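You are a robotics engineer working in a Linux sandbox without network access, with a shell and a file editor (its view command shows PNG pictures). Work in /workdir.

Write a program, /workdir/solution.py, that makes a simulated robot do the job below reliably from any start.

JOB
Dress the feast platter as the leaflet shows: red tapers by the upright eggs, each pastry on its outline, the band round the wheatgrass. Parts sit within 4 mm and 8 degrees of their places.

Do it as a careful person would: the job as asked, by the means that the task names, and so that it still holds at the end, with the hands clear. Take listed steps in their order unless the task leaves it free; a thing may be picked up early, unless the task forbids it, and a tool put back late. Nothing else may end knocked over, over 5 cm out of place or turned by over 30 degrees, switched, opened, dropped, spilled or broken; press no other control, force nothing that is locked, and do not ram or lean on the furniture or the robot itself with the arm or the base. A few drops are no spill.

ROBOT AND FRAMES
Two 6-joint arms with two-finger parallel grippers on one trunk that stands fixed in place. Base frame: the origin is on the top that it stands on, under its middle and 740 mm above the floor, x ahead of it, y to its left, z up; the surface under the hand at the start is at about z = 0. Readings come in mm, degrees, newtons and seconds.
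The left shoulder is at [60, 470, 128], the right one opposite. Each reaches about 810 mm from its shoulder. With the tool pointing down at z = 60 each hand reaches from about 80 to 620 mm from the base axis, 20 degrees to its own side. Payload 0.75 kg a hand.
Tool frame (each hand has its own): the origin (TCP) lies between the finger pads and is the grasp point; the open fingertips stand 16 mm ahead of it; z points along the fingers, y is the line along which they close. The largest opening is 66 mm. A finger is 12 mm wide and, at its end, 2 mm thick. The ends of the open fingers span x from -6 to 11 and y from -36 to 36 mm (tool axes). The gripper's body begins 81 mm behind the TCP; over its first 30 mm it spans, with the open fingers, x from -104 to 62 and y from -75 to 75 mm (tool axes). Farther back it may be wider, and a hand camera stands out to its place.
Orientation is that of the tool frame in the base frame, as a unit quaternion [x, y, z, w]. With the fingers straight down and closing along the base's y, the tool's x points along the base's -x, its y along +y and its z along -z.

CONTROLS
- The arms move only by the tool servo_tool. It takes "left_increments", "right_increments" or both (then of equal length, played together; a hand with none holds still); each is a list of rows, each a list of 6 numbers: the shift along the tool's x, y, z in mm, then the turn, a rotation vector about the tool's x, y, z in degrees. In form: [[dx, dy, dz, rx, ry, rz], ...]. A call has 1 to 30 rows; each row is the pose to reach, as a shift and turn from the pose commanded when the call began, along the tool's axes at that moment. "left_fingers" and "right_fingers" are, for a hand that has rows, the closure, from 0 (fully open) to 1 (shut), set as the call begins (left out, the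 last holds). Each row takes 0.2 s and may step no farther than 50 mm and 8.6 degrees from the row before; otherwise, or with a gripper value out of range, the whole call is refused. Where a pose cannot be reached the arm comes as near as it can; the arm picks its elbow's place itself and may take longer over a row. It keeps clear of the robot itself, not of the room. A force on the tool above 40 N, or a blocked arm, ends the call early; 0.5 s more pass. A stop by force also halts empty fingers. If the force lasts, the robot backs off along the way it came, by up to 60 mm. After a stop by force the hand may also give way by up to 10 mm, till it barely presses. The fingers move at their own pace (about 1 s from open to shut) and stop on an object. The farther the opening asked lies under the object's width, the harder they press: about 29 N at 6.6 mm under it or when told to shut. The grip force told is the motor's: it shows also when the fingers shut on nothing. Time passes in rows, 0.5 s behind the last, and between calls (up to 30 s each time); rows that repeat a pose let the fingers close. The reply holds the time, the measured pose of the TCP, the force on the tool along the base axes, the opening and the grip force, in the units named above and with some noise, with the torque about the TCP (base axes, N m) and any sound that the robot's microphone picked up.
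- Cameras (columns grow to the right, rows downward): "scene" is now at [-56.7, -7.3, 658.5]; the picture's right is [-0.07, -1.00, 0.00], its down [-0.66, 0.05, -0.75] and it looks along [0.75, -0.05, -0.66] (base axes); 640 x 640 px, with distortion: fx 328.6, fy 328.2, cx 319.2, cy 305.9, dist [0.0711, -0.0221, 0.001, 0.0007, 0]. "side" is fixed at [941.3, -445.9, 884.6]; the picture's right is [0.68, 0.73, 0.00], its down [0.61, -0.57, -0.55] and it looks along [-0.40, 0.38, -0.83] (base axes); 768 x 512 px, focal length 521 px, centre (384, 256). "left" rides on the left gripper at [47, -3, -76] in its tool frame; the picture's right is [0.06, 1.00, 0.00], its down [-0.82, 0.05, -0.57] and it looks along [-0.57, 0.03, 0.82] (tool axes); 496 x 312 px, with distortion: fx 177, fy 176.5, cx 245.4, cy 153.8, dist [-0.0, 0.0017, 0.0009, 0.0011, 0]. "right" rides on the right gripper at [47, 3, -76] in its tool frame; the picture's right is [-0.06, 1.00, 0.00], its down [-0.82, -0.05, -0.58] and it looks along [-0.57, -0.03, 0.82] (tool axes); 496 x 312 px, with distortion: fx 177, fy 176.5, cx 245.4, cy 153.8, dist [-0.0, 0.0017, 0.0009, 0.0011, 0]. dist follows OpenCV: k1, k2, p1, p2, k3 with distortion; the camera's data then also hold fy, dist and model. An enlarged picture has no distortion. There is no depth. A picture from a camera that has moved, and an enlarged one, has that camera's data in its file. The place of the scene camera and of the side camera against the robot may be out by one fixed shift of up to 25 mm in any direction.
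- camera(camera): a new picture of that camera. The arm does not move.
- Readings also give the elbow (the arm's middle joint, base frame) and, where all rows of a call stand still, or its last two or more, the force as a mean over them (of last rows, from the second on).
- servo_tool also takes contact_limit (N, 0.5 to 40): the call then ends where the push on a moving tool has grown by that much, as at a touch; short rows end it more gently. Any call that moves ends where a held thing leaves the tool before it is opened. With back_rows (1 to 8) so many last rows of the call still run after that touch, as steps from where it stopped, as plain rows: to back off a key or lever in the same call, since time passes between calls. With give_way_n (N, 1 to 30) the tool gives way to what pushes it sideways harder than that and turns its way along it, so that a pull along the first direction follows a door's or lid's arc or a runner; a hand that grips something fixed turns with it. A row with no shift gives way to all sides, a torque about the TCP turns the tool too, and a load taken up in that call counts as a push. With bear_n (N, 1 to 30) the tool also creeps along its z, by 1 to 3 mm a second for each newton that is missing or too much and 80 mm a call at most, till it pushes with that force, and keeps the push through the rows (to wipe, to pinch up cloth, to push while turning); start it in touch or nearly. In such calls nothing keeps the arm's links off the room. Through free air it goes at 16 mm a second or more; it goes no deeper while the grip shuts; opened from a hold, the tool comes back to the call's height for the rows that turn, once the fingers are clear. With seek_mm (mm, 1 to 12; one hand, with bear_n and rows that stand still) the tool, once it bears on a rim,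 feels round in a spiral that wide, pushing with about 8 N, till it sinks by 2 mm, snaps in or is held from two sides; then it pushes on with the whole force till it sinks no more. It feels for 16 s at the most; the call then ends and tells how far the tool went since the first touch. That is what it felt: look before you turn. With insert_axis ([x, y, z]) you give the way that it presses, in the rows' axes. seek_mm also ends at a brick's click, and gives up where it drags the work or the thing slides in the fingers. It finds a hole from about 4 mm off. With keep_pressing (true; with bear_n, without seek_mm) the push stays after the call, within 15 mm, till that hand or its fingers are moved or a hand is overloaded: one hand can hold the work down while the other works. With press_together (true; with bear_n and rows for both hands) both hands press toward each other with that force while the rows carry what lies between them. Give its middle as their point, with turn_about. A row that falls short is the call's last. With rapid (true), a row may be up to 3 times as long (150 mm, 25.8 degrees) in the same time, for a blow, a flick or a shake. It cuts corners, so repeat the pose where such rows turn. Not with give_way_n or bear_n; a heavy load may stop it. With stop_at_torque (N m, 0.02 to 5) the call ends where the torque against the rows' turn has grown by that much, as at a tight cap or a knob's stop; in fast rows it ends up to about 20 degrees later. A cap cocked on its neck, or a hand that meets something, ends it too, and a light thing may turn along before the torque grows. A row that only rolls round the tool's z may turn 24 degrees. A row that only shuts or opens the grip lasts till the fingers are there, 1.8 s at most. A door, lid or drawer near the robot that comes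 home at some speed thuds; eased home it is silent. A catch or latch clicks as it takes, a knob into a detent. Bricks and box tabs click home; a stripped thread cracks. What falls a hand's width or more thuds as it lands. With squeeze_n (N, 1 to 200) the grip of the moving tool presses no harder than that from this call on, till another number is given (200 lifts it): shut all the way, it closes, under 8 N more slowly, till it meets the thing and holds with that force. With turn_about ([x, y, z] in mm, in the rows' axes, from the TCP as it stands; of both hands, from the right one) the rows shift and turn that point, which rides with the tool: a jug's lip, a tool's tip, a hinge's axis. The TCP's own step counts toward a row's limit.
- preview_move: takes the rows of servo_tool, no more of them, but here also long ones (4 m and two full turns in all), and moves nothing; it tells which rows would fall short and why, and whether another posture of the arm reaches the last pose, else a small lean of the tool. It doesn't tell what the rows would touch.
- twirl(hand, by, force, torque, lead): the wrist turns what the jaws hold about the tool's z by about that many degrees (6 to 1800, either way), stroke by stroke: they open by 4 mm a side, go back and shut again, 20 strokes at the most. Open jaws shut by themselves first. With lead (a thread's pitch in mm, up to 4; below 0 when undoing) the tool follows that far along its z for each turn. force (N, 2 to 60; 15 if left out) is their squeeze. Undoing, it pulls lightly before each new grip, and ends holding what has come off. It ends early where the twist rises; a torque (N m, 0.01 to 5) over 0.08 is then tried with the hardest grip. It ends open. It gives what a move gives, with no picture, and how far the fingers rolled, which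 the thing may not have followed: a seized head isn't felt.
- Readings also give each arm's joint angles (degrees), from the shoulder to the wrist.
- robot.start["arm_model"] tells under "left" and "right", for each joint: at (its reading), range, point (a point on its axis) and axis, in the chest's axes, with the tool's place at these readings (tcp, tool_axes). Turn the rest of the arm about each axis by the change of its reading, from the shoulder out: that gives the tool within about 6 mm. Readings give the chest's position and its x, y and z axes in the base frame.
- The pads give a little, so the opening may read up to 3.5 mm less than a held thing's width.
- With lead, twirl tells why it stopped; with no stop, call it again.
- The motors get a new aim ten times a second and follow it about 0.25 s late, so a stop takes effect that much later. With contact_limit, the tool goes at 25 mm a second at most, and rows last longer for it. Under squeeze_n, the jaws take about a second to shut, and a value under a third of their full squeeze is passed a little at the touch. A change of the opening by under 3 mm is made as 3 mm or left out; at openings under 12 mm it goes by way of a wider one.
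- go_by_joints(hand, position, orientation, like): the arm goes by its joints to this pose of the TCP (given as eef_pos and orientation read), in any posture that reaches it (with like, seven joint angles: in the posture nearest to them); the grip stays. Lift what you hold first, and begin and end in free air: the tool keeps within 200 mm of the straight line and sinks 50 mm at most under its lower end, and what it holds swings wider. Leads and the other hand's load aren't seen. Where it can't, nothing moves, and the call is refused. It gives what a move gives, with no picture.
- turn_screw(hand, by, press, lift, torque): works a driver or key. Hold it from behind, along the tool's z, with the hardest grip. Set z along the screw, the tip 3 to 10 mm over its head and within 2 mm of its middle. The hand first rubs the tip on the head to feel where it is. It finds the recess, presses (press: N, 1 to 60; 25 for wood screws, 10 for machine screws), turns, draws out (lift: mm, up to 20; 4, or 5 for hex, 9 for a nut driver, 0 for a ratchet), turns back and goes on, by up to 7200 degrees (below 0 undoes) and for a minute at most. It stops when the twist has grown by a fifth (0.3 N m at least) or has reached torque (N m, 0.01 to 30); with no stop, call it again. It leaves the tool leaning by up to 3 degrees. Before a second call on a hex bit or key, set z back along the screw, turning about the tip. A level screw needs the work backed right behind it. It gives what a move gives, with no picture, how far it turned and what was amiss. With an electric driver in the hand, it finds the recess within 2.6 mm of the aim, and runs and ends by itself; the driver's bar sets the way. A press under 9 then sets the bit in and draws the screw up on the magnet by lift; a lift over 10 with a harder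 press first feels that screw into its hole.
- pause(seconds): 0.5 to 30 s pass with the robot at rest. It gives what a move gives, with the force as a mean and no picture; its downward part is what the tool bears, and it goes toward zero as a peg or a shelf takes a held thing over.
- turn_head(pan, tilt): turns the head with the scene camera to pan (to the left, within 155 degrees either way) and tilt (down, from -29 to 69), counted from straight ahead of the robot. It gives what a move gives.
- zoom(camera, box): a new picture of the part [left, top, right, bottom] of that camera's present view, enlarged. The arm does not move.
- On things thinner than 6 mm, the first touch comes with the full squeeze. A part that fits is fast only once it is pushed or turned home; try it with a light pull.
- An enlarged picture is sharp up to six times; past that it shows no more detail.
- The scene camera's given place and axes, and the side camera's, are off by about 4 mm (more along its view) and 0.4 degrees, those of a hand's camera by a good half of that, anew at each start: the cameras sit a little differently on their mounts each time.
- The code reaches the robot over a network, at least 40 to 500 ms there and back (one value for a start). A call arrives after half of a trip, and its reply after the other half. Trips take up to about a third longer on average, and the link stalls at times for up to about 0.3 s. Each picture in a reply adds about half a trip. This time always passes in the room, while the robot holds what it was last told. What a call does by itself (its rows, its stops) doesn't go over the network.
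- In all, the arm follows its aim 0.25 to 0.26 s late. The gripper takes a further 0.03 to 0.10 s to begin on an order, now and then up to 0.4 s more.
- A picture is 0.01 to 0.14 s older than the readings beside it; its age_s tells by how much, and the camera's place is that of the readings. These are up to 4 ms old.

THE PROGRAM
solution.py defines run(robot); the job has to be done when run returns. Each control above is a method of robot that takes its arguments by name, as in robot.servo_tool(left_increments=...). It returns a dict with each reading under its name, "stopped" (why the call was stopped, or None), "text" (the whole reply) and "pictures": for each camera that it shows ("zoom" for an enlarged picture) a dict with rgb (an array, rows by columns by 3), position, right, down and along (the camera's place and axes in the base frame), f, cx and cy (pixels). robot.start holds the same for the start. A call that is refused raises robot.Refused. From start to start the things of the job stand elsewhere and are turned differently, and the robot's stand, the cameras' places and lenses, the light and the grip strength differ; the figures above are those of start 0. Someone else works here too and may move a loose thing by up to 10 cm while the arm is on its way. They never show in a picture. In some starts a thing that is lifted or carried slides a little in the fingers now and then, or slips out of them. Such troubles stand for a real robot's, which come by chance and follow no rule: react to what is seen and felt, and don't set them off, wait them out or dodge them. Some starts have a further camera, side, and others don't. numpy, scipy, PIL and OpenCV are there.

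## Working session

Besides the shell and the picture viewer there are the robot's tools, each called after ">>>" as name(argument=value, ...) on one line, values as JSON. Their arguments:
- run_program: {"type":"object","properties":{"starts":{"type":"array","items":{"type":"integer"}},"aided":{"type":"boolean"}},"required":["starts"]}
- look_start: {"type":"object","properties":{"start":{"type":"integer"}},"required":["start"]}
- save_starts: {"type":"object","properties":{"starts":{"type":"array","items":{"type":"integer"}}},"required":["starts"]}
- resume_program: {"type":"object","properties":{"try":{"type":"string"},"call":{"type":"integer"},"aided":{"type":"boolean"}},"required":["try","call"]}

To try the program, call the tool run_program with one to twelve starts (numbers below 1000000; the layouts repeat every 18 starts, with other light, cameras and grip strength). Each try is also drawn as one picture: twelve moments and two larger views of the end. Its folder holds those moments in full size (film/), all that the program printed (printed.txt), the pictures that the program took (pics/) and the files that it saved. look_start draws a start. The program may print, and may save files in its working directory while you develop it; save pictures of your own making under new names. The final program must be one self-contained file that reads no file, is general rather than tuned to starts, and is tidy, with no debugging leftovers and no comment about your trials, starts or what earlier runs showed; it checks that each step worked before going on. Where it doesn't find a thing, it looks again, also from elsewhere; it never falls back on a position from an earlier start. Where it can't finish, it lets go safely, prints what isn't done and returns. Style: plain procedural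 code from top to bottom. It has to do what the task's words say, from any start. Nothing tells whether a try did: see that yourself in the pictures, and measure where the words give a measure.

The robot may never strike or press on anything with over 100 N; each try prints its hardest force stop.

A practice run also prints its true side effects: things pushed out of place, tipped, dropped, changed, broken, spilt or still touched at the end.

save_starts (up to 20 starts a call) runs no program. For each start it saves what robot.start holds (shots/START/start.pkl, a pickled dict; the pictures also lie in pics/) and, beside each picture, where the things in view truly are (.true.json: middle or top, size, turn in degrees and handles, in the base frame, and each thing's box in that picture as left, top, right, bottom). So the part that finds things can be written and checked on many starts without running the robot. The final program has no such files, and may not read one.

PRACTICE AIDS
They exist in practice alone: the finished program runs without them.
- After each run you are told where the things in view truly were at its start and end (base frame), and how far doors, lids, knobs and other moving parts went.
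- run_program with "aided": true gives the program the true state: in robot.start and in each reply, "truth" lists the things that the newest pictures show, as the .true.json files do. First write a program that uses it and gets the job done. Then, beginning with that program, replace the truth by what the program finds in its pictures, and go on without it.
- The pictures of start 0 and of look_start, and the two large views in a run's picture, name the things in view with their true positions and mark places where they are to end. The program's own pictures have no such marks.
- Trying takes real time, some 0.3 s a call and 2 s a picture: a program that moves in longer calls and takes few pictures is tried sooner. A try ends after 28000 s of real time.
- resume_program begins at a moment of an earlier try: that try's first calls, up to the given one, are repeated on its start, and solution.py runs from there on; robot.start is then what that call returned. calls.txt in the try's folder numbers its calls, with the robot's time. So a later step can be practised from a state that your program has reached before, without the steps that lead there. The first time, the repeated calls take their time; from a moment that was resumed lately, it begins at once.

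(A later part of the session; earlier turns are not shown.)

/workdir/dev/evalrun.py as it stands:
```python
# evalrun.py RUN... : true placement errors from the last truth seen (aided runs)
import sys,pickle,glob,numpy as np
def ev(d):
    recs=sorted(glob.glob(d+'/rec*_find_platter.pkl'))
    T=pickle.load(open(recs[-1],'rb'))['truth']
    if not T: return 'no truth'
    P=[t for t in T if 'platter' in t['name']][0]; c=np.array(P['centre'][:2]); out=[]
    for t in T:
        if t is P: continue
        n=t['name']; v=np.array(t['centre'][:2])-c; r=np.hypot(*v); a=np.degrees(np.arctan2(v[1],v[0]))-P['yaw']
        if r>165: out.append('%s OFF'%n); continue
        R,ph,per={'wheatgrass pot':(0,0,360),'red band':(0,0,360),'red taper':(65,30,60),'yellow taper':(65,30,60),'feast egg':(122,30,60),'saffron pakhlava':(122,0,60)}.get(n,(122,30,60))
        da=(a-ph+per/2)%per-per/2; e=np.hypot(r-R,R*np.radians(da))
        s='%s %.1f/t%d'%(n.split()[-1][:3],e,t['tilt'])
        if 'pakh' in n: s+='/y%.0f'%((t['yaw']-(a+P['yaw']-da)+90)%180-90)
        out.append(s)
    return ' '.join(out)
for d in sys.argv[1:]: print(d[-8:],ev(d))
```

>>> run_program(starts=[407,402,398,410,403,396,405,412,413,411,400,406], aided=true)

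```text
start 407: the program ran to its end; ended at 1821 s after 1029 calls; force stops 0; side effects: none; picture: runs/034_start407/film.png
truly, at the start (base frame, mm): copper feast platter middle [530.0, 14.0, 13.0], turned -89.0 degrees; wheatgrass pot middle [677.0, -384.0, 49.0], turned 172.0 degrees; red band middle [497.0, -215.0, 19.0], turned -32.0 degrees; red taper middle [385.0, -385.0, 55.0], turned 90.0 degrees; red taper middle [385.0, -235.0, 55.0], turned 90.0 degrees; red taper middle [438.0, -310.0, 55.0], turned 90.0 degrees; yellow taper middle [385.0, -310.0, 55.0], turned 90.0 degrees; yellow taper middle [438.0, -385.0, 55.0], turned 90.0 degrees; yellow taper middle [438.0, -235.0, 55.0], turned 90.0 degrees; feast egg middle [600.0, -388.0, 40.0], turned 90.0 degrees; feast egg middle [685.0, -307.0, 19.0], turned -70.0 degrees; feast egg middle [712.0, -219.0, 19.0], turned 50.0 degrees; saffron pakhlava middle [400.0, 255.0, 24.0], turned 180.0 degrees; saffron pakhlava middle [400.0, 330.0, 24.0], turned 180.0 degrees; saffron pakhlava middle [400.0, 405.0, 24.0], turned 180.0 degrees; saffron pakhlava middle [505.0, 281.0, 24.0], turned 89.0 degrees
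truly, at the end (base frame, mm): copper feast platter middle [533.0, 11.0, 13.0], turned -87.0 degrees; wheatgrass pot middle [533.0, 11.0, 54.0], turned -109.0 degrees; red band middle [534.0, 12.0, 50.0], turned -81.0 degrees; red taper middle [499.0, 65.0, 50.0], turned -118.0 degrees; red taper middle [504.0, -46.0, 50.0], turned 11.0 degrees; red taper middle [597.0, 14.0, 50.0], turned -177.0 degrees; yellow taper middle [568.0, -43.0, 50.0], turned -32.0 degrees; yellow taper middle [562.0, 68.0, 50.0], turned 155.0 degrees; yellow taper middle [469.0, 8.0, 50.0], turned -42.0 degrees; feast egg middle [655.0, 17.0, 32.0], turned -57.0 degrees; feast egg middle [467.0, 114.0, 32.0], turned -147.0 degrees; feast egg middle [477.0, -97.0, 34.0], turned 144.0 degrees; saffron pakhlava middle [527.0, 134.0, 19.0], turned -87.0 degrees; saffron pakhlava middle [423.0, 68.0, 19.0], turned 152.0 degrees; saffron pakhlava middle [642.0, -45.0, 19.0], turned -27.0 degrees; saffron pakhlava middle [636.0, 78.0, 19.0], turned 32.0 degrees
Trouble: the pakhlava slipped out
Trouble: a move was stopped: the held thing left the tool
The platter is dressed.

start 402: the program ran to its end; ended at 2085 s after 973 calls; force stops 0; side effects: none; picture: runs/034_start402/film.png
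truly, at the start (base frame, mm): copper feast platter middle [520.0, -40.0, 13.0], turned 90.0 degrees; wheatgrass pot middle [505.0, -374.0, 59.0], turned -168.0 degrees; red band middle [528.0, -272.0, 19.0], turned 20.0 degrees; red taper middle [385.0, -435.0, 55.0], turned 90.0 degrees; red taper middle [385.0, -285.0, 55.0], turned 90.0 degrees; red taper middle [438.0, -360.0, 55.0], turned 90.0 degrees; yellow taper middle [385.0, -360.0, 55.0], turned 90.0 degrees; yellow taper middle [438.0, -435.0, 55.0], turned 90.0 degrees; yellow taper middle [438.0, -285.0, 55.0], turned 90.0 degrees; feast egg middle [696.0, -427.0, 27.0], turned 162.0 degrees; feast egg middle [600.0, -360.0, 39.0], turned 90.0 degrees; feast egg middle [693.0, -326.0, 27.0], turned 56.0 degrees; saffron pakhlava middle [406.0, 174.0, 24.0], turned -29.0 degrees; saffron pakhlava middle [400.0, 280.0, 24.0], turned 180.0 degrees; saffron pakhlava middle [400.0, 355.0, 24.0], turned 180.0 degrees; saffron pakhlava middle [556.0, 178.0, 24.0], turned -151.0 degrees
truly, at the end (base frame, mm): copper feast platter middle [522.0, -41.0, 13.0], turned 94.0 degrees; wheatgrass pot middle [522.0, -41.0, 54.0], turned 153.0 degrees; red band middle [521.0, -41.0, 50.0], turned -32.0 degrees; red taper middle [550.0, 16.0, 50.0], turned 136.0 degrees; red taper middle [457.0, -45.0, 50.0], turned -73.0 degrees; red taper middle [557.0, -94.0, 50.0], turned 19.0 degrees; yellow taper middle [585.0, -37.0, 50.0], turned 151.0 degrees; yellow taper middle [486.0, 12.0, 50.0], turned 153.0 degrees; yellow taper middle [493.0, -99.0, 50.0], turned 18.0 degrees; feast egg middle [400.0, -49.0, 34.0], turned -101.0 degrees; feast egg middle [575.0, 68.0, 34.0], turned 168.0 degrees; feast egg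 middle [590.0, -142.0, 32.0], turned -116.0 degrees; saffron pakhlava middle [513.0, 81.0, 19.0], turned -87.0 degrees; saffron pakhlava middle [530.0, -164.0, 19.0], turned 95.0 degrees; saffron pakhlava middle [411.0, 12.0, 19.0], turned -25.0 degrees; saffron pakhlava middle [623.0, 29.0, 19.0], turned -146.0 degrees
Trouble: the band slipped out
Trouble: a move was stopped: the held thing left the tool
Trouble: the shekerbura slipped out
The platter is dressed.

start 398: the program ran to its end; ended at 1991 s after 1050 calls; force stops 0; side effects: none; picture: runs/034_start398/film.png
truly, at the start (base frame, mm): copper feast platter middle [520.0, -40.0, 13.0], turned 90.0 degrees; wheatgrass pot middle [693.0, -345.0, 49.0], turned -51.0 degrees; red band middle [522.0, -264.0, 19.0], turned -67.0 degrees; red taper middle [385.0, -435.0, 55.0], turned 90.0 degrees; red taper middle [385.0, -285.0, 55.0], turned 90.0 degrees; red taper middle [438.0, -360.0, 55.0], turned 90.0 degrees; yellow taper middle [385.0, -360.0, 55.0], turned 90.0 degrees; yellow taper middle [438.0, -435.0, 55.0], turned 90.0 degrees; yellow taper middle [438.0, -285.0, 55.0], turned 90.0 degrees; feast egg middle [600.0, -438.0, 39.0], turned 90.0 degrees; feast egg middle [600.0, -360.0, 39.0], turned 90.0 degrees; feast egg middle [709.0, -260.0, 19.0], turned 87.0 degrees; saffron pakhlava middle [400.0, 205.0, 24.0], turned 180.0 degrees; saffron pakhlava middle [400.0, 280.0, 24.0], turned 180.0 degrees; saffron pakhlava middle [400.0, 355.0, 24.0], turned 180.0 degrees; saffron pakhlava middle [523.0, 175.0, 24.0], turned -90.0 degrees
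truly, at the end (base frame, mm): copper feast platter middle [521.0, -42.0, 13.0], turned 92.0 degrees; wheatgrass pot middle [521.0, -42.0, 54.0], turned 48.0 degrees; red band middle [520.0, -41.0, 50.0], turned -138.0 degrees; red taper middle [551.0, 15.0, 50.0], turned 116.0 degrees; red taper middle [457.0, -44.0, 50.0], turned -71.0 degrees; red taper middle [556.0, -96.0, 50.0], turned 18.0 degrees; yellow taper middle [586.0, -39.0, 50.0], turned 146.0 degrees; yellow taper middle [487.0, 12.0, 50.0], turned 154.0 degrees; yellow taper middle [492.0, -99.0, 50.0], turned 29.0 degrees; feast egg middle [400.0, -47.0, 34.0], turned 131.0 degrees; feast egg middle [578.0, 66.0, 32.0], turned -178.0 degrees; feast egg middle [587.0, -147.0, 32.0], turned 62.0 degrees; saffron pakhlava middle [625.0, 24.0, 19.0], turned -147.0 degrees; saffron pakhlava middle [527.0, -164.0, 19.0], turned 93.0 degrees; saffron pakhlava middle [418.0, -108.0, 19.0], turned -148.0 degrees; saffron pakhlava middle [517.0, 81.0, 19.0], turned -89.0 degrees
Trouble: a move was stopped: the held thing left the tool
Trouble: the pakhlava slipped out
Trouble: the shekerbura slipped out
The platter is dressed.

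start 410: the program ran to its end; ended at 2164 s after 1214 calls; force stops 0; side effects: none; picture: runs/034_start410/film.png
truly, at the start (base frame, mm): copper feast platter middle [520.0, -40.0, 13.0], turned 90.0 degrees; wheatgrass pot middle [678.0, -274.0, 49.0], turned -79.0 degrees; red band middle [515.0, -264.0, 19.0], turned -161.0 degrees; red taper middle [385.0, -435.0, 55.0], turned 90.0 degrees; red taper middle [385.0, -285.0, 55.0], turned 90.0 degrees; red taper middle [438.0, -360.0, 55.0], turned 90.0 degrees; yellow taper middle [385.0, -360.0, 55.0], turned 90.0 degrees; yellow taper middle [438.0, -435.0, 55.0], turned 90.0 degrees; yellow taper middle [438.0, -285.0, 55.0], turned 90.0 degrees; feast egg middle [600.0, -438.0, 39.0], turned 90.0 degrees; feast egg middle [600.0, -360.0, 39.0], turned 90.0 degrees; feast egg middle [600.0, -282.0, 39.0], turned 90.0 degrees; saffron pakhlava middle [400.0, 205.0, 24.0], turned 180.0 degrees; saffron pakhlava middle [400.0, 280.0, 24.0], turned 180.0 degrees; saffron pakhlava middle [400.0, 355.0, 24.0], turned 180.0 degrees; saffron pakhlava middle [497.0, 205.0, 24.0], turned 180.0 degrees
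truly, at the end (base frame, mm): copper feast platter middle [521.0, -41.0, 13.0], turned 93.0 degrees; wheatgrass pot middle [521.0, -41.0, 54.0], turned 15.0 degrees; red band middle [522.0, -41.0, 50.0], turned 90.0 degrees; red taper middle [550.0, 16.0, 50.0], turned 123.0 degrees; red taper middle [556.0, -95.0, 50.0], turned -178.0 degrees; red taper middle [457.0, -45.0, 50.0], turned 97.0 degrees; yellow taper middle [585.0, -38.0, 50.0], turned 149.0 degrees; yellow taper middle [486.0, 12.0, 50.0], turned -131.0 degrees; yellow taper middle [492.0, -98.0, 50.0], turned 31.0 degrees; feast egg middle [399.0, -48.0, 32.0], turned 123.0 degrees; feast egg middle [588.0, -143.0, 34.0], turned -166.0 degrees; feast egg middle [576.0, 68.0, 32.0], turned -87.0 degrees; saffron pakhlava middle [412.0, 14.0, 19.0], turned 154.0 degrees; saffron pakhlava middle [624.0, 26.0, 19.0], turned -146.0 degrees; saffron pakhlava middle [419.0, -109.0, 19.0], turned -148.0 degrees; saffron pakhlava middle [516.0, 82.0, 19.0], turned 93.0 degrees
Trouble: the pakhlava slipped out
Trouble: the shekerbura slipped out
Trouble: the left hand did not get to its place
Trouble: a move was stopped: stopped in row 4 (left hand): the held thing left the tool; the commanded pose is now the measured one
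Trouble: a move was stopped: stopped in row 4 (left hand): the held thing left the tool; the commanded pose is now the measured one
Trouble: the shekerbura is not in the hand
Trouble: the fingers missed the shekerbura
Trouble: the shekerbura is not in the hand
Trouble: a move was stopped: stopped in row 4 (left hand): the held thing left the tool; the commanded pose is now the measured one
Trouble: the shekerbura is not in the hand
The platter is dressed.

start 403: the program ran to its end; ended at 3982 s after 1879 calls; force stops 0; side effects: feast egg2 broken; picture: runs/034_start403/film.png
truly, at the start (base frame, mm): copper feast platter middle [475.0, 15.0, 13.0], turned 93.0 degrees; wheatgrass pot middle [465.0, -365.0, 59.0], turned 90.0 degrees; red band middle [451.0, -227.0, 19.0], turned -61.0 degrees; red taper middle [335.0, -385.0, 55.0], turned 90.0 degrees; red taper middle [335.0, -235.0, 55.0], turned 90.0 degrees; red taper middle [388.0, -310.0, 55.0], turned 90.0 degrees; yellow taper middle [335.0, -310.0, 55.0], turned 90.0 degrees; yellow taper middle [388.0, -385.0, 55.0], turned 90.0 degrees; yellow taper middle [388.0, -235.0, 55.0], turned 90.0 degrees; feast egg middle [636.0, -354.0, 27.0], turned -178.0 degrees; feast egg middle [550.0, -310.0, 40.0], turned 90.0 degrees; feast egg middle [645.0, -211.0, 19.0], turned 53.0 degrees; saffron pakhlava middle [341.0, 243.0, 24.0], turned -7.0 degrees; saffron pakhlava middle [405.0, 323.0, 24.0], turned 162.0 degrees; saffron pakhlava middle [367.0, 413.0, 24.0], turned -70.0 degrees; saffron pakhlava middle [447.0, 255.0, 24.0], turned 180.0 degrees
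truly, at the end (base frame, mm): copper feast platter middle [478.0, 15.0, 13.0], turned 91.0 degrees; wheatgrass pot middle [478.0, 15.0, 54.0], turned 50.0 degrees; red band middle [477.0, 14.0, 50.0], turned -166.0 degrees; red taper middle [509.0, 71.0, 50.0], turned 144.0 degrees; red taper middle [414.0, 14.0, 50.0], turned -69.0 degrees; red taper middle [511.0, -40.0, 50.0], turned -1.0 degrees; yellow taper middle [542.0, 16.0, 50.0], turned 142.0 degrees; yellow taper middle [445.0, 70.0, 50.0], turned -130.0 degrees; yellow taper middle [447.0, -41.0, 50.0], turned 10.0 degrees; feast egg middle [541.0, -90.0, 32.0], turned -59.0 degrees; feast egg middle [537.0, 122.0, 32.0], turned -179.0 degrees; feast egg middle [10064.0, -1875.0, -60748.0], turned 8.0 degrees; saffron pakhlava middle [371.0, 74.0, 19.0], turned 151.0 degrees; saffron pakhlava middle [586.0, -44.0, 19.0], turned -29.0 degrees; saffron pakhlava middle [582.0, 79.0, 19.0], turned 31.0 degrees; saffron pakhlava middle [373.0, -48.0, 19.0], turned -149.0 degrees
Trouble: a move was stopped: the held thing left the tool
Trouble: the egg slipped out
Trouble: the egg was not found
Trouble: the egg was not found
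Trouble: the egg was not found
Trouble: the egg was not found
Trouble: the egg was not found
Trouble: the egg was not found
Trouble: the egg was not found
Trouble: the egg was not found
Trouble: the egg was not found
Trouble: the pakhlava slipped out
Not done: 1 x egg not in place.

start 396: the program ran to its end; ended at 1831 s after 1019 calls; force stops 0; side effects: none; picture: runs/034_start396/film.png
truly, at the start (base frame, mm): copper feast platter middle [522.0, -47.0, 13.0], turned 89.0 degrees; wheatgrass pot middle [493.0, -388.0, 59.0], turned -92.0 degrees; red band middle [529.0, -301.0, 19.0], turned 31.0 degrees; red taper middle [385.0, -435.0, 55.0], turned 90.0 degrees; red taper middle [385.0, -285.0, 55.0], turned 90.0 degrees; red taper middle [438.0, -360.0, 55.0], turned 90.0 degrees; yellow taper middle [385.0, -360.0, 55.0], turned 90.0 degrees; yellow taper middle [438.0, -435.0, 55.0], turned 90.0 degrees; yellow taper middle [438.0, -285.0, 55.0], turned 90.0 degrees; feast egg middle [664.0, -440.0, 27.0], turned 16.0 degrees; feast egg middle [697.0, -354.0, 19.0], turned -104.0 degrees; feast egg middle [665.0, -264.0, 27.0], turned -50.0 degrees; saffron pakhlava middle [393.0, 205.0, 24.0], turned -179.0 degrees; saffron pakhlava middle [392.0, 280.0, 24.0], turned -179.0 degrees; saffron pakhlava middle [390.0, 355.0, 24.0], turned -179.0 degrees; saffron pakhlava middle [490.0, 207.0, 24.0], turned -179.0 degrees
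truly, at the end (base frame, mm): copper feast platter middle [525.0, -50.0, 13.0], turned 92.0 degrees; wheatgrass pot middle [524.0, -51.0, 54.0], turned -130.0 degrees; red band middle [523.0, -51.0, 50.0], turned 69.0 degrees; red taper middle [555.0, 6.0, 50.0], turned -101.0 degrees; red taper middle [460.0, -52.0, 50.0], turned -73.0 degrees; red taper middle [558.0, -105.0, 50.0], turned 2.0 degrees; yellow taper middle [589.0, -49.0, 50.0], turned 95.0 degrees; yellow taper middle [491.0, 4.0, 50.0], turned -37.0 degrees; yellow taper middle [494.0, -107.0, 50.0], turned 33.0 degrees; feast egg middle [589.0, -154.0, 34.0], turned 137.0 degrees; feast egg middle [582.0, 57.0, 34.0], turned -79.0 degrees; feast egg middle [403.0, -54.0, 32.0], turned -58.0 degrees; saffron pakhlava middle [529.0, -173.0, 19.0], turned 93.0 degrees; saffron pakhlava middle [629.0, 16.0, 19.0], turned -148.0 degrees; saffron pakhlava middle [418.0, 7.0, 19.0], turned 153.0 degrees; saffron pakhlava middle [420.0, -116.0, 19.0], turned -148.0 degrees
Trouble: a move was stopped: the held thing left the tool
Trouble: the pakhlava slipped out
The platter is dressed.

start 405: the program ran to its end; ended at 2311 s after 1035 calls; force stops 0; side effects: none; picture: runs/034_start405/film.png
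truly, at the start (base frame, mm): copper feast platter middle [508.0, -43.0, 13.0], turned 90.0 degrees; wheatgrass pot middle [507.0, -386.0, 59.0], turned 4.0 degrees; red band middle [545.0, -270.0, 19.0], turned -74.0 degrees; red taper middle [385.0, -435.0, 55.0], turned 90.0 degrees; red taper middle [385.0, -285.0, 55.0], turned 90.0 degrees; red taper middle [438.0, -360.0, 55.0], turned 90.0 degrees; yellow taper middle [385.0, -360.0, 55.0], turned 90.0 degrees; yellow taper middle [438.0, -435.0, 55.0], turned 90.0 degrees; yellow taper middle [438.0, -285.0, 55.0], turned 90.0 degrees; feast egg middle [600.0, -438.0, 39.0], turned 90.0 degrees; feast egg middle [680.0, -391.0, 27.0], turned -179.0 degrees; feast egg middle [706.0, -313.0, 19.0], turned -130.0 degrees; saffron pakhlava middle [414.0, 217.0, 24.0], turned 169.0 degrees; saffron pakhlava middle [400.0, 280.0, 24.0], turned 180.0 degrees; saffron pakhlava middle [653.0, 178.0, 21.0], turned 84.0 degrees; saffron pakhlava middle [497.0, 205.0, 24.0], turned 180.0 degrees
truly, at the end (base frame, mm): copper feast platter middle [511.0, -45.0, 13.0], turned 92.0 degrees; wheatgrass pot middle [511.0, -46.0, 54.0], turned -33.0 degrees; red band middle [510.0, -46.0, 50.0], turned 149.0 degrees; red taper middle [540.0, 11.0, 50.0], turned -104.0 degrees; red taper middle [447.0, -48.0, 50.0], turned -117.0 degrees; red taper middle [545.0, -100.0, 50.0], turned -12.0 degrees; yellow taper middle [575.0, -43.0, 50.0], turned 113.0 degrees; yellow taper middle [476.0, 9.0, 50.0], turned 31.0 degrees; yellow taper middle [481.0, -103.0, 50.0], turned 124.0 degrees; feast egg middle [567.0, 63.0, 34.0], turned -14.0 degrees; feast egg middle [576.0, -149.0, 34.0], turned -72.0 degrees; feast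 egg middle [389.0, -51.0, 35.0], turned -43.0 degrees; saffron pakhlava middle [620.0, -103.0, 19.0], turned -27.0 degrees; saffron pakhlava middle [613.0, 20.0, 19.0], turned -147.0 degrees; saffron pakhlava middle [403.0, 11.0, 19.0], turned -27.0 degrees; saffron pakhlava middle [407.0, -112.0, 19.0], turned -147.0 degrees
Trouble: the yellow taper slipped out
Trouble: the egg slipped out
Trouble: a move was stopped: stopped in row 4 (left hand): the held thing left the tool; the commanded pose is now the measured one
Trouble: the fingers missed the shekerbura
The platter is dressed.

start 412: the program ran to its end; ended at 8923 s after 4293 calls; force stops 0; side effects: feast egg0 broken; picture: runs/034_start412/film.png
truly, at the start (base frame, mm): copper feast platter middle [520.0, -40.0, 13.0], turned 90.0 degrees; wheatgrass pot middle [546.0, -441.0, 59.0], turned -76.0 degrees; red band middle [492.0, -338.0, 19.0], turned -171.0 degrees; red taper middle [385.0, -435.0, 55.0], turned 90.0 degrees; red taper middle [385.0, -285.0, 55.0], turned 90.0 degrees; red taper middle [438.0, -360.0, 55.0], turned 90.0 degrees; yellow taper middle [385.0, -360.0, 55.0], turned 90.0 degrees; yellow taper middle [438.0, -435.0, 55.0], turned 90.0 degrees; yellow taper middle [438.0, -285.0, 55.0], turned 90.0 degrees; feast egg middle [686.0, -393.0, 27.0], turned 169.0 degrees; feast egg middle [600.0, -360.0, 39.0], turned 90.0 degrees; feast egg middle [683.0, -311.0, 27.0], turned 101.0 degrees; saffron pakhlava middle [400.0, 205.0, 24.0], turned 180.0 degrees; saffron pakhlava middle [400.0, 280.0, 24.0], turned 180.0 degrees; saffron pakhlava middle [400.0, 355.0, 24.0], turned 180.0 degrees; saffron pakhlava middle [694.0, 282.0, 14.0],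 turned -93.0 degrees
truly, at the end (base frame, mm): copper feast platter middle [519.0, -38.0, 13.0], turned -173.0 degrees; wheatgrass pot middle [519.0, -38.0, 54.0], turned -19.0 degrees; red band middle [518.0, -38.0, 50.0], turned -141.0 degrees; red taper middle [459.0, -13.0, 50.0], turned -65.0 degrees; red taper middle [570.0, 1.0, 50.0], turned 129.0 degrees; red taper middle [527.0, -102.0, 50.0], turned 38.0 degrees; yellow taper middle [511.0, 26.0, 50.0], turned -145.0 degrees; yellow taper middle [467.0, -76.0, 50.0], turned 62.0 degrees; yellow taper middle [578.0, -63.0, 50.0], turned 118.0 degrees; feast egg middle [10102.0, 98.0, -60712.0], turned 172.0 degrees; feast egg middle [534.0, -159.0, 32.0], turned -173.0 degrees; feast egg middle [406.0, 10.0, 32.0], turned 67.0 degrees; saffron pakhlava middle [594.0, -135.0, 19.0], turned -53.0 degrees; saffron pakhlava middle [641.0, -22.0, 19.0], turned -172.0 degrees; saffron pakhlava middle [397.0, -53.0, 19.0], turned -174.0 degrees; saffron pakhlava middle [471.0, -152.0, 19.0], turned -113.0 degrees
Trouble: the pot is not as it seemed
Trouble: a move was stopped: the held thing left the tool
Trouble: the egg slipped out
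Trouble: the egg was not found
Trouble: the egg was not found
Trouble: the egg was not found
Trouble: the egg was not found
Trouble: the egg was not found
Trouble: the egg was not found
Trouble: the egg was not found
Trouble: the egg is not as it seemed
Trouble: the pakhlava slipped out
Trouble: the left hand did not get to its place
Trouble: a move was stopped: stopped in row 4 (left hand): the held thing left the tool; the commanded pose is now the measured one
Trouble: a hand did not get to the platter's rim
Trouble: a hand did not get to the platter's rim
Trouble: a hand did not get to the platter's rim
Not done: 1 x egg not in place; 1 x shekerbura not in place; the platter is not turned back.

start 413: the program ran to its end; ended at 2077 s after 959 calls; force stops 0; side effects: none; picture: runs/034_start413/film.png
truly, at the start (base frame, mm): copper feast platter middle [525.0, -43.0, 13.0], turned 93.0 degrees; wheatgrass pot middle [515.0, -415.0, 59.0], turned 90.0 degrees; red band middle [515.0, -305.0, 19.0], turned 90.0 degrees; red taper middle [385.0, -435.0, 55.0], turned 90.0 degrees; red taper middle [385.0, -285.0, 55.0], turned 90.0 degrees; red taper middle [438.0, -360.0, 55.0], turned 90.0 degrees; yellow taper middle [385.0, -360.0, 55.0], turned 90.0 degrees; yellow taper middle [438.0, -435.0, 55.0], turned 90.0 degrees; yellow taper middle [438.0, -285.0, 55.0], turned 90.0 degrees; feast egg middle [697.0, -434.0, 27.0], turned 110.0 degrees; feast egg middle [680.0, -356.0, 27.0], turned -62.0 degrees; feast egg middle [667.0, -268.0, 27.0], turned -16.0 degrees; saffron pakhlava middle [417.0, 192.0, 24.0], turned -96.0 degrees; saffron pakhlava middle [400.0, 280.0, 24.0], turned 180.0 degrees; saffron pakhlava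 middle [581.0, 364.0, 24.0], turned 153.0 degrees; saffron pakhlava middle [497.0, 205.0, 24.0], turned 180.0 degrees
truly, at the end (base frame, mm): copper feast platter middle [526.0, -43.0, 13.0], turned 96.0 degrees; wheatgrass pot middle [526.0, -43.0, 54.0], turned 31.0 degrees; red band middle [527.0, -43.0, 50.0], turned 4.0 degrees; red taper middle [553.0, 15.0, 50.0], turned 104.0 degrees; red taper middle [462.0, -50.0, 50.0], turned 5.0 degrees; red taper middle [564.0, -96.0, 50.0], turned 6.0 degrees; yellow taper middle [590.0, -37.0, 50.0], turned 141.0 degrees; yellow taper middle [489.0, 9.0, 50.0], turned -166.0 degrees; yellow taper middle [500.0, -102.0, 50.0], turned 23.0 degrees; feast egg middle [597.0, -142.0, 34.0], turned 89.0 degrees; feast egg middle [405.0, -55.0, 32.0], turned -114.0 degrees; feast egg middle [577.0, 68.0, 34.0], turned -120.0 degrees; saffron pakhlava middle [640.0, -94.0, 19.0], turned -26.0 degrees; saffron pakhlava middle [427.0, -115.0, 19.0], turned 35.0 degrees; saffron pakhlava middle [538.0, -167.0, 19.0], turned -83.0 degrees; saffron pakhlava middle [515.0, 80.0, 19.0], turned 96.0 degrees
Trouble: the pakhlava slipped out
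Trouble: the shekerbura slipped out
The platter is dressed.

start 411: the program ran to its end; ended at 1960 s after 1022 calls; force stops 0; side effects: none; picture: runs/034_start411/film.png
truly, at the start (base frame, mm): copper feast platter middle [504.0, -37.0, 13.0], turned 91.0 degrees; wheatgrass pot middle [512.0, -385.0, 59.0], turned 118.0 degrees; red band middle [497.0, -266.0, 19.0], turned 115.0 degrees; red taper middle [385.0, -435.0, 55.0], turned 90.0 degrees; red taper middle [385.0, -285.0, 55.0], turned 90.0 degrees; red taper middle [438.0, -360.0, 55.0], turned 90.0 degrees; yellow taper middle [385.0, -360.0, 55.0], turned 90.0 degrees; yellow taper middle [438.0, -435.0, 55.0], turned 90.0 degrees; yellow taper middle [438.0, -285.0, 55.0], turned 90.0 degrees; feast egg middle [689.0, -391.0, 27.0], turned -164.0 degrees; feast egg middle [600.0, -360.0, 39.0], turned 90.0 degrees; feast egg middle [666.0, -299.0, 27.0], turned 68.0 degrees; saffron pakhlava middle [517.0, 192.0, 24.0], turned -167.0 degrees; saffron pakhlava middle [400.0, 280.0, 24.0], turned 180.0 degrees; saffron pakhlava middle [400.0, 355.0, 24.0], turned 180.0 degrees; saffron pakhlava middle [694.0, 188.0, 14.0], turned 78.0 degrees
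truly, at the end (base frame, mm): copper feast platter middle [505.0, -40.0, 13.0], turned 95.0 degrees; wheatgrass pot middle [505.0, -40.0, 54.0], turned 78.0 degrees; red band middle [505.0, -40.0, 50.0], turned 15.0 degrees; red taper middle [533.0, 18.0, 50.0], turned -165.0 degrees; red taper middle [441.0, -45.0, 50.0], turned -116.0 degrees; red taper middle [542.0, -93.0, 50.0], turned 15.0 degrees; yellow taper middle [569.0, -35.0, 50.0], turned 99.0 degrees; yellow taper middle [468.0, 13.0, 50.0], turned 30.0 degrees; yellow taper middle [478.0, -98.0, 50.0], turned 74.0 degrees; feast egg middle [575.0, -140.0, 34.0], turned -45.0 degrees; feast egg middle [384.0, -50.0, 34.0], turned 78.0 degrees; feast egg middle [557.0, 71.0, 32.0], turned -55.0 degrees; saffron pakhlava middle [616.0, -93.0, 19.0], turned -25.0 degrees; saffron pakhlava middle [496.0, 83.0, 19.0], turned 95.0 degrees; saffron pakhlava middle [605.0, 30.0, 19.0], turned -145.0 degrees; saffron pakhlava middle [393.0, 13.0, 19.0], turned -25.0 degrees
Trouble: the pakhlava slipped out
Trouble: a move was stopped: the held thing left the tool
Trouble: the shekerbura slipped out
The platter is dressed.

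start 400: the program ran to its end; ended at 1841 s after 864 calls; force stops 0; side effects: none; picture: runs/034_start400/film.png
truly, at the start (base frame, mm): copper feast platter middle [520.0, -40.0, 13.0], turned 90.0 degrees; wheatgrass pot middle [523.0, -438.0, 59.0], turned -168.0 degrees; red band middle [523.0, -267.0, 19.0], turned -53.0 degrees; red taper middle [385.0, -435.0, 55.0], turned 90.0 degrees; red taper middle [385.0, -285.0, 55.0], turned 90.0 degrees; red taper middle [438.0, -360.0, 55.0], turned 90.0 degrees; yellow taper middle [385.0, -360.0, 55.0], turned 90.0 degrees; yellow taper middle [438.0, -435.0, 55.0], turned 90.0 degrees; yellow taper middle [438.0, -285.0, 55.0], turned 90.0 degrees; feast egg middle [683.0, -382.0, 27.0], turned -21.0 degrees; feast egg middle [556.0, -354.0, 37.0], turned -93.0 degrees; feast egg middle [674.0, -296.0, 27.0], turned 137.0 degrees; saffron pakhlava middle [386.0, 262.0, 24.0], turned 29.0 degrees; saffron pakhlava middle [694.0, 187.0, 14.0], turned -155.0 degrees; saffron pakhlava middle [400.0, 355.0, 24.0], turned 180.0 degrees; saffron pakhlava middle [497.0, 205.0, 24.0], turned 180.0 degrees
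truly, at the end (base frame, mm): copper feast platter middle [523.0, -37.0, 13.0], turned 87.0 degrees; wheatgrass pot middle [523.0, -37.0, 54.0], turned 155.0 degrees; red band middle [522.0, -36.0, 50.0], turned -126.0 degrees; red taper middle [558.0, 17.0, 50.0], turned 124.0 degrees; red taper middle [459.0, -34.0, 50.0], turned 8.0 degrees; red taper middle [552.0, -94.0, 50.0], turned 16.0 degrees; yellow taper middle [587.0, -40.0, 50.0], turned 178.0 degrees; yellow taper middle [494.0, 20.0, 50.0], turned -138.0 degrees; yellow taper middle [488.0, -91.0, 50.0], turned 22.0 degrees; feast egg middle [401.0, -31.0, 32.0], turned -33.0 degrees; feast egg middle [589.0, 66.0, 32.0], turned 87.0 degrees; feast egg middle [579.0, -145.0, 32.0], turned -123.0 degrees; saffron pakhlava middle [420.0, 29.0, 19.0], turned 147.0 degrees; saffron pakhlava middle [517.0, -160.0, 19.0], turned -92.0 degrees; saffron pakhlava middle [627.0, -104.0, 19.0], turned -33.0 degrees; saffron pakhlava middle [527.0, 85.0, 19.0], turned 87.0 degrees
Trouble: the shekerbura slipped out
The platter is dressed.

start 406: the program ran to its end; ended at 2475 s after 1262 calls; force stops 0; side effects: none; picture: runs/034_start406/film.png
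truly, at the start (base frame, mm): copper feast platter middle [499.0, -35.0, 13.0], turned 89.0 degrees; wheatgrass pot middle [498.0, -441.0, 59.0], turned 138.0 degrees; red band middle [515.0, -305.0, 19.0], turned 90.0 degrees; red taper middle [385.0, -435.0, 55.0], turned 90.0 degrees; red taper middle [385.0, -285.0, 55.0], turned 90.0 degrees; red taper middle [438.0, -360.0, 55.0], turned 90.0 degrees; yellow taper middle [385.0, -360.0, 55.0], turned 90.0 degrees; yellow taper middle [438.0, -435.0, 55.0], turned 90.0 degrees; yellow taper middle [438.0, -285.0, 55.0], turned 90.0 degrees; feast egg middle [688.0, -388.0, 27.0], turned 177.0 degrees; feast egg middle [600.0, -360.0, 39.0], turned 90.0 degrees; feast egg middle [600.0, -282.0, 39.0], turned 90.0 degrees; saffron pakhlava middle [417.0, 202.0, 24.0], turned 33.0 degrees; saffron pakhlava middle [428.0, 273.0, 24.0], turned -177.0 degrees; saffron pakhlava middle [424.0, 348.0, 24.0], turned -177.0 degrees; saffron pakhlava middle [528.0, 203.0, 24.0], turned -177.0 degrees
truly, at the end (base frame, mm): copper feast platter middle [503.0, -33.0, 13.0], turned 87.0 degrees; wheatgrass pot middle [504.0, -33.0, 54.0], turned 99.0 degrees; red band middle [503.0, -32.0, 50.0], turned 43.0 degrees; red taper middle [539.0, 21.0, 50.0], turned -163.0 degrees; red taper middle [439.0, -29.0, 50.0], turned 59.0 degrees; red taper middle [532.0, -90.0, 50.0], turned 28.0 degrees; yellow taper middle [567.0, -36.0, 50.0], turned 121.0 degrees; yellow taper middle [475.0, 25.0, 50.0], turned -34.0 degrees; yellow taper middle [468.0, -87.0, 50.0], turned 73.0 degrees; feast egg middle [558.0, -142.0, 34.0], turned 14.0 degrees; feast egg middle [570.0, 69.0, 32.0], turned -3.0 degrees; feast egg middle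 [382.0, -26.0, 34.0], turned -79.0 degrees; saffron pakhlava middle [392.0, -88.0, 19.0], turned -154.0 degrees; saffron pakhlava middle [613.0, 23.0, 19.0], turned -153.0 degrees; saffron pakhlava middle [402.0, 36.0, 19.0], turned 147.0 degrees; saffron pakhlava middle [607.0, -101.0, 19.0], turned -33.0 degrees
Trouble: the egg is not in the hand
Trouble: the pakhlava slipped out
Trouble: the shekerbura slipped out
Trouble: a move was stopped: stopped in row 4 (left hand): the held thing left the tool; the commanded pose is now the measured one
Trouble: a move was stopped: stopped in row 3 (left hand): the held thing left the tool; the commanded pose is now the measured one
The platter is dressed.
```

```bash
cd /workdir; grep -H "DROP" runs/034_*/log.txt | cut -c1-140; grep -H -i "blocked" runs/034_*/log.txt | cut -c1-200 | head -20; python3 dev/evalrun.py runs/034_* 2>&1 | tail -30
```

```text
runs/034_start396/log.txt: 282/114  471s DROP yellow taper [490.7 -91.   42.6] row 3 6
runs/034_start396/log.txt: 752/288 1296s DROP pakhlava [464.2 132.8  43.5] row 11 18
runs/034_start398/log.txt:  95/ 47  184s DROP band [ 508.7 -266.8   76.1] row 9 11
runs/034_start398/log.txt: 554/219  973s DROP pakhlava [452.6  65.8  33. ] row 11 12
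runs/034_start398/log.txt: 865/331 1592s DROP shekerbura [392.2  45.   37.2] row 23 27
runs/034_start400/log.txt: 799/307 1679s DROP shekerbura [433.  296.7  32.9] row 15 16
runs/034_start402/log.txt:  95/ 49  199s DROP band [531.2 -83.7 121.5] row 19 23
runs/034_start402/log.txt: 470/197  959s DROP pakhlava [409.2 166.8  24. ] row 2 3
runs/034_start402/log.txt: 752/304 1573s DROP shekerbura [593.4 119.1  44.3] row 43 61
runs/034_start403/log.txt: 146/ 71  256s DROP red taper [400.6  10.7  43.2] row 3 6
runs/034_start403/log.txt: 315/140  568s DROP egg [ 450.9 -467.1   79.3] row 20 23
runs/034_start403/log.txt:1432/759 3210s DROP pakhlava [538.9 180.4  34.6] row 23 43
runs/034_start405/log.txt: 131/ 60  287s DROP yellow taper [ 484.8 -139.7   72. ] row 8 11
runs/034_start405/log.txt: 370/153  797s DROP egg [ 529.3 -383.    68.9] row 30 32
runs/034_start406/log.txt: 613/254 1081s DROP pakhlava [361.9 153.   30.1] row 16 26
runs/034_start406/log.txt: 909/373 1643s DROP shekerbura [593.5  68.6  35.8] row 15 19
runs/034_start407/log.txt: 509/197  857s DROP pakhlava [509.5 211.5  33.3] row 6 12
runs/034_start407/log.txt: 798/302 1390s DROP shekerbura [479.  130.8  18.7] row 2 3
runs/034_start410/log.txt: 538/226  871s DROP pakhlava [467.7  81.2  34. ] row 14 16
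runs/034_start410/log.txt: 781/317 1312s DROP shekerbura [531.4 164.3  33.8] row 10 18
runs/034_start411/log.txt: 432/178  764s DROP pakhlava [454.2 124.8  30.7] row 10 16
runs/034_start411/log.txt: 468/192  862s DROP pakhlava [456.4 120.9  25.3] row 2 4
runs/034_start411/log.txt: 758/311 1413s DROP shekerbura [426.8  69.1  38. ] row 25 28
runs/034_start412/log.txt: 134/ 67  242s DROP red taper [ 389.2 -283.3   64.4] row 7 8
runs/034_start412/log.txt: 498/213  929s DROP egg [ 490.9 -167.7   41.5] row 17 27
runs/034_start412/log.txt:1715/845 4142s DROP pakhlava [502.4 119.7  37.2] row 14 21
runs/034_start413/log.txt: 579/234 1229s DROP pakhlava [472.8 102.5  31.2] row 19 23
runs/034_start413/log.txt: 725/290 1558s DROP shekerbura [568.3 235.4  32.5] row 4 8
start396 pot 1.4/t0 ban 2.2/t0 tap 1.5/t0 tap 0.3/t0 tap 1.5/t0 tap 1.6/t0 tap 1.2/t0 tap 0.6/t0 egg 0.8/t1 egg 0.8/t2 egg 0.3/t0 pak 1.1/t0/y1 pak 1.5/t0/y0 pak 0.8/t0/y1 pak 2.0/t0/y0
start398 pot 0.0/t0 ban 1.4/t0 tap 0.6/t0 tap 1.0/t0 tap 1.3/t0 tap 0.7/t0 tap 1.2/t0 tap 1.6/t0 egg 1.2/t1 egg 0.4/t0 egg 2.0/t180 pak 1.5/t0/y1 pak 1.7/t0/y1 pak 1.4/t0/y0 pak 1.1/t0/y-1
start400 pot 0.0/t0 ban 1.4/t0 tap 0.7/t0 tap 1.0/t0 tap 1.0/t0 tap 1.0/t0 tap 1.0/t0 tap 0.7/t0 egg 0.4/t0 egg 0.8/t0 egg 0.9/t0 pak 0.8/t0/y0 pak 1.2/t0/y1 pak 1.8/t0/y0 pak 2.4/t0/y0
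start402 pot 0.0/t0 ban 1.0/t180 tap 1.5/t0 tap 0.6/t0 tap 1.6/t0 tap 1.9/t0 tap 1.0/t0 tap 0.7/t0 egg 0.6/t1 egg 0.8/t1 egg 0.3/t0 pak 0.6/t0/y-1 pak 1.4/t0/y1 pak 1.4/t0/y1 pak 1.8/t0/y0
start403 pot 0.0/t0 ban 1.4/t0 tap 1.0/t0 tap 1.0/t0 tap 0.9/t0 tap 1.0/t0 tap 0.9/t0 tap 1.0/t0 egg 0.5/t0 egg 0.3/t1 feast egg OFF pak 0.3/t0/y0 pak 1.3/t0/y0 pak 1.3/t0/y0 pak 0.5/t0/y0
start405 pot 1.0/t0 ban 1.4/t0 tap 2.1/t0 tap 1.2/t0 tap 0.5/t0 tap 1.0/t0 tap 1.3/t0 tap 0.8/t0 egg 1.3/t1 egg 0.6/t1 egg 1.7/t4 pak 1.5/t0/y1 pak 1.5/t0/y1 pak 1.3/t0/y1 pak 2.4/t0/y1
start406 pot 1.0/t0 ban 1.0/t0 tap 0.8/t0 tap 1.1/t0 tap 1.0/t0 tap 1.0/t0 tap 1.5/t0 tap 0.7/t0 egg 0.5/t1 egg 0.6/t0 egg 1.0/t1 pak 2.3/t0/y-1 pak 1.4/t0/y0 pak 2.9/t0/y0 pak 2.3/t0/y0
start407 pot 0.0/t0 ban 1.4/t0 tap 1.5/t0 tap 1.0/t0 tap 1.0/t0 tap 0.7/t0 tap 1.0/t0 tap 1.0/t0 egg 0.4/t0 egg 0.8/t0 egg 0.9/t1 pak 1.2/t0/y0 pak 2.1/t0/y-1 pak 0.7/t0/y0 pak 0.9/t0/y-1
start410 pot 0.0/t0 ban 1.0/t0 tap 1.0/t0 tap 0.7/t0 tap 1.1/t0 tap 1.0/t0 tap 1.6/t0 tap 1.0/t0 egg 0.6/t0 egg 0.6/t0 egg 0.5/t0 pak 0.5/t0/y1 pak 0.9/t0/y1 pak 1.6/t0/y-1 pak 1.8/t0/y0
start411 pot 0.0/t0 ban 0.0/t0 tap 1.1/t0 tap 1.0/t0 tap 0.4/t0 tap 1.0/t0 tap 0.4/t0 tap 1.0/t0 egg 0.1/t2 egg 0.8/t1 egg 0.6/t0 pak 1.5/t0/y0 pak 2.2/t0/y0 pak 0.1/t0/y0 pak 2.0/t0/y0
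start412 pot 1.0/t0 ban 1.0/t0 tap 0.4/t0 tap 0.9/t0 tap 0.5/t0 tap 0.5/t0 tap 1.1/t0 tap 0.9/t0 feast egg OFF egg 0.2/t0 egg 0.8/t0 pak 1.6/t0/y0 pak 1.4/t0/y1 pak 0.9/t0/y-1 pak 1.7/t0/y0
start413 pot 0.0/t0 ban 1.0/t0 tap 1.5/t0 tap 0.7/t0 tap 0.5/t0 tap 1.0/t0 tap 1.3/t0 tap 0.6/t0 egg 0.8/t2 egg 0.8/t0 egg 1.4/t1 pak 2.9/t0/y-2 pak 0.4/t0/y-1 pak 2.8/t0/y1 pak 2.4/t0/y0
```

```bash
cd /workdir && cat dev/brief.sh dev/seg.sh; sh dev/brief.sh 034_start410 | cut -c1-190 | tail -90
```

```text
#!/bin/sh
# brief.sh RUN : condensed log
grep -E "TWIST|DROP|admit|LOOK|ADVANCE|stroke|PRINT|TEXT|SLID|STOPPED|SOUND|False|None$|END|final 0|lower .* (False)" /workdir/runs/$1/log.txt | cut -c1-170
#!/bin/sh
# seg.sh RUN FROM TO : log lines between two call numbers
awk -v a=$2 -v b=$3 '$1+0>=a && $1+0<=b' /workdir/runs/$1/log.txt | sed -E 's/(survey missing [^|]*)\|.*(.{70})$/\1|..\2/; s/ +/ /g; s/; the commanded pose is now the measured one//' | cut -c1-${4:-190}
 451/193  717s ADVANCE ('egg',) doubt 0.3
 476/203  753s ADVANCE ('egg',) doubt 0.0
 487/205  782s  stroke 60 got 57.2 centre [ 2.4 -0.3] [(94, 0), (222, 0)]
 497/207  805s  stroke 63 got 61.0 centre [-2.2  2.3] [(87, 0), (215, 0)]
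 504/212  816s ADVANCE ('egg',) doubt 0.3
 528/223  852s ADVANCE ('pakhlava',) doubt 0.0
 538/226  871s DROP pakhlava [467.7  81.2  34. ] row 14 16
 540/226  877s PRINT Trouble: the pakhlava slipped out
 540/226  877s  LOOK forget pakhlava [467.   80.5  31.1]
 549/230  888s LOOK hunt pakhlava [467.1  80.5  41.3]
 562/236  918s  LOOK fit [467.9  82.3  14.9] a 0.54 w 6 tilt 1 h -0.6  err [-0.5 -0.1 -4.1] tilt 1/0
 562/236  918s LOOK result True ('pakhlava', np.False_)
 565/239  918s ADVANCE ('pakhlava',) doubt 1.0
 587/246  975s   lower 9 False [ 0.4 -0.6  5.5] 0.3 deg
 606/254  996s ADVANCE ('pakhlava',) doubt 0.0
 616/256 1027s  stroke 40 got 37.6 centre [2.2 1. ] [(100, 0), (236, 0)]
 626/258 1049s  stroke 42 got 39.6 centre [-2.7 -1.3] [(89, 0), (217, 0)]
 634/264 1059s ADVANCE ('pakhlava',) doubt 0.3
 657/275 1093s ADVANCE ('pakhlava',) doubt 0.0
 683/285 1134s ADVANCE ('pakhlava',) doubt 0.0
 697/287 1169s  stroke 60 got 58.7 centre [-0.7 -0.2] [(81, 7), (217, 0)]
 712/289 1200s  stroke 61 got 58.5 centre [2.2 1.1] [(83, 7), (195, 0)]
 719/294 1210s ADVANCE ('pakhlava',) doubt 0.3
 743/304 1244s ADVANCE ('pakhlava',) doubt 0.0
 771/314 1292s ADVANCE ('shekerbura',) doubt 0.0
 781/317 1312s DROP shekerbura [531.4 164.3  33.8] row 10 18
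 783/317 1318s PRINT Trouble: the shekerbura slipped out
 783/317 1318s  LOOK forget shekerbura [531.9 163.9  33.9]
 792/321 1330s LOOK hunt shekerbura [530.3 166.4  44.7]
 800/325 1344s  LOOK fit [537.3 152.1  16.3] a 0.64 w 4 tilt 23 h -0.9 
 800/325 1344s LOOK result True ('shekerbura', np.True_)
 803/328 1344s ADVANCE ('shekerbura',) doubt 1.0
 831/339 1403s ADVANCE ('shekerbura',) doubt 0.0
 842/341 1434s  stroke -60 got -56.8 centre [-0.2  1.4] [(174, 0), (286, 14)]
 850/347 1444s ADVANCE ('shekerbura',) doubt 0.3
 861/348 1462s PRINT Trouble: the left hand did not get to its place
 872/354 1473s ADVANCE ('shekerbura',) doubt 1.3
 882/355 1493s STOPPED stopped in row 4 (left hand): the held thing left the tool; the commanded pose is now the measured one
 882/355 1493s PRINT Trouble: a move was stopped: stopped in row 4 (left hand): the held thing left the tool; the commanded pose is now the measured one
 882/355 1493s  LOOK forget shekerbura [677.5 347.2  21.2]
 891/359 1503s LOOK hunt shekerbura [674.6 347.7  32. ]
 899/363 1517s  LOOK fit [676.9 349.    9.8] a 0.49 w 4 tilt 0 h -1.1 
 899/363 1517s LOOK result True ('shekerbura', np.False_)
 902/366 1517s ADVANCE ('shekerbura',) doubt 2.3
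 914/367 1560s STOPPED stopped in row 4 (left hand): the held thing left the tool; the commanded pose is now the measured one
 914/367 1560s PRINT Trouble: a move was stopped: stopped in row 4 (left hand): the held thing left the tool; the commanded pose is now the measured one
 914/367 1560s  LOOK forget shekerbura [681.8 348.6  21.3]
 923/371 1571s LOOK hunt shekerbura [678.7 349.   32. ]
 931/375 1585s  LOOK fit [680.3 348.8   9.5] a 0.52 w 4 tilt 1 h -1.5 
 931/375 1585s LOOK result True ('shekerbura', np.False_)
 934/378 1585s ADVANCE ('shekerbura',) doubt 3.3
 960/388 1646s ADVANCE ('shekerbura',) doubt 0.0
 969/390 1674s  stroke -60 got -57.3 centre [-0.   1.9] [(165, 0), (277, 0)]
 982/392 1702s  stroke -63 got -59.7 centre [-0.3  1.2] [(180, 0), (284, 14)]
 989/397 1712s ADVANCE ('shekerbura',) doubt 0.3
 996/398 1734s PRINT Trouble: the shekerbura is not in the hand
 997/398 1736s  LOOK forget shekerbura [538.9 153.4  32.5]
1006/402 1746s LOOK hunt shekerbura [539.  152.   43.6]
1014/406 1761s  LOOK fit [539.8 153.1  18. ] a 0.61 w 4 tilt 26 h -0.4 
1014/406 1761s LOOK result True ('shekerbura', np.True_)
1016/408 1761s ADVANCE ('shekerbura',) doubt 1.3
1027/409 1799s PRINT Trouble: the fingers missed the shekerbura
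1028/409 1801s  LOOK forget shekerbura [539.5 154.4   7.3]
1037/413 1812s LOOK hunt shekerbura [539.4 152.4  18.3]
1045/417 1827s  LOOK fit [540.3 152.9  17.8] a 0.60 w 4 tilt 28 h -0.4 
1045/417 1827s LOOK result True ('shekerbura', np.True_)
1047/419 1827s ADVANCE ('shekerbura',) doubt 2.3
1061/420 1870s PRINT Trouble: the shekerbura is not in the hand
1062/420 1872s  LOOK forget shekerbura [540.1 152.4  38.3]
1071/424 1883s LOOK hunt shekerbura [539.8 150.2  49.3]
1079/428 1898s  LOOK fit [539.4 152.8  18.2] a 0.56 w 4 tilt 32 h -0.9 
1079/428 1898s LOOK result True ('shekerbura', np.True_)
1081/430 1898s ADVANCE ('shekerbura',) doubt 3.3
1095/431 1940s STOPPED stopped in row 4 (left hand): the held thing left the tool; the commanded pose is now the measured one
1095/431 1940s PRINT Trouble: a move was stopped: stopped in row 4 (left hand): the held thing left the tool; the commanded pose is now the measured one
1095/431 1940s  LOOK forget shekerbura [539.1 156.6  31.8]
1104/435 1950s LOOK hunt shekerbura [538.4 153.5  42.5]
1112/439 1965s  LOOK fit [534.2 154.4  17.9] a 0.62 w 4 tilt 31 h -0.7 
1112/439 1965s LOOK result True ('shekerbura', np.True_)
1114/441 1965s ADVANCE ('shekerbura',) doubt 4.3
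1123/442 2004s PRINT Trouble: the shekerbura is not in the hand
1124/442 2006s  LOOK forget shekerbura [533.1 155.5  33.5]
1133/446 2017s LOOK hunt shekerbura [532.8 152.5  44.3]
1141/450 2032s  LOOK fit [534.3 154.4  17.8] a 0.61 w 4 tilt 31 h -0.8 
1141/450 2032s LOOK result True ('shekerbura', np.True_)
1143/452 2032s ADVANCE ('shekerbura',) doubt 5.3
1172/461 2094s ADVANCE ('shekerbura',) doubt 0.0
1208/475 2153s  stroke -40 got -37.0 centre [-1.  -7.7] [(144, 0), (264, 0)]
1214/479 2163s PRINT The platter is dressed.
1214/479 2163s END wall 2748 {'servo_tool': 1690, 'go_by_joints': 13, 'zoom': 453}
```

```bash
cd /workdir && grep -n "egg" runs/034_start398/log.txt | grep -v survey | cut -c1-200 | head -40; for d in runs/0{16,17,19,25,31,34}_*; do python3 dev/evalrun.py $d 2>/dev/null | grep -o "egg [0-9.]*/t[0-9]*" | awk -F't' -v d=$d '$2>4{print d,$0}'; done
```

```text
204: 373/151  656s ADVANCE ('egg',) doubt 0.0
205: 373/151  656s  plan egg [ 586.2 -362.6   13.3] lean 11 10 open 66 61 final 1 [ 534.9 -163.8    7. ]
207: 375/152  661s  plan egg [ 586.2 -362.7   13.3] lean 10 10 open 66 61 final 1 [ 534.9 -163.8    7. ]
212: 382/154  671s  plan egg [ 584.9 -363.6   35.9] lean 9 9 open None 61 final 1 [ 534.9 -163.8    7. ]
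223: 398/162  690s ADVANCE ('egg',) doubt 0.0
230: 416/170  729s ADVANCE ('egg',) doubt 0.3
231: 416/170  729s  plan egg [ 668.2 -265.    26.2] lean 30 29 open 66 55 final 0 [ 508.2 -377.1   35.3]
233: 418/171  737s  plan egg [ 669.1 -266.3   26.5] lean 31 34 open 61 55 final 0 [ 490.4 -351.1   35.3]
238: 430/173  753s  plan egg [ 669.1 -265.9   46.4] lean 31 34 open None 55 final 0 [ 490.4 -351.1   35.3]
249: 447/184  771s ADVANCE ('egg',) doubt 0.6
250: 447/184  771s  plan egg [ 490.2 -348.4   34.9] lean 47 55 open 66 61 final 1 [396.7 -83.4   7. ]
252: 449/185  778s  plan egg [ 496.1 -299.2   33.5] lean 47 50 open 61 61 final 1 [396.7 -83.4   7. ]
257: 459/187  797s  plan egg [ 496.9 -298.    52.2] lean 47 39 open None 61 final 1 [396.7 -83.4   7. ]
268: 473/194  819s ADVANCE ('egg',) doubt 0.0
285: 515/205  911s ADVANCE ('egg',) doubt 0.3
286: 515/205  911s  plan egg [ 585.8 -440.6   13.3] lean 1 0 open 66 61 final 1 [402.8 -99.9   7. ]
288: 517/206  917s  plan egg [ 586.  -440.7   13.1] lean 1 0 open 66 61 final 1 [402.8 -99.9   7. ]
293: 525/208  928s  plan egg [ 586.4 -441.1   37.5] lean 1 0 open None 61 final 1 [402.8 -99.9   7. ]
runs/017_start14 egg 1.7/t10
runs/034_start398 egg 2.0/t180
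```

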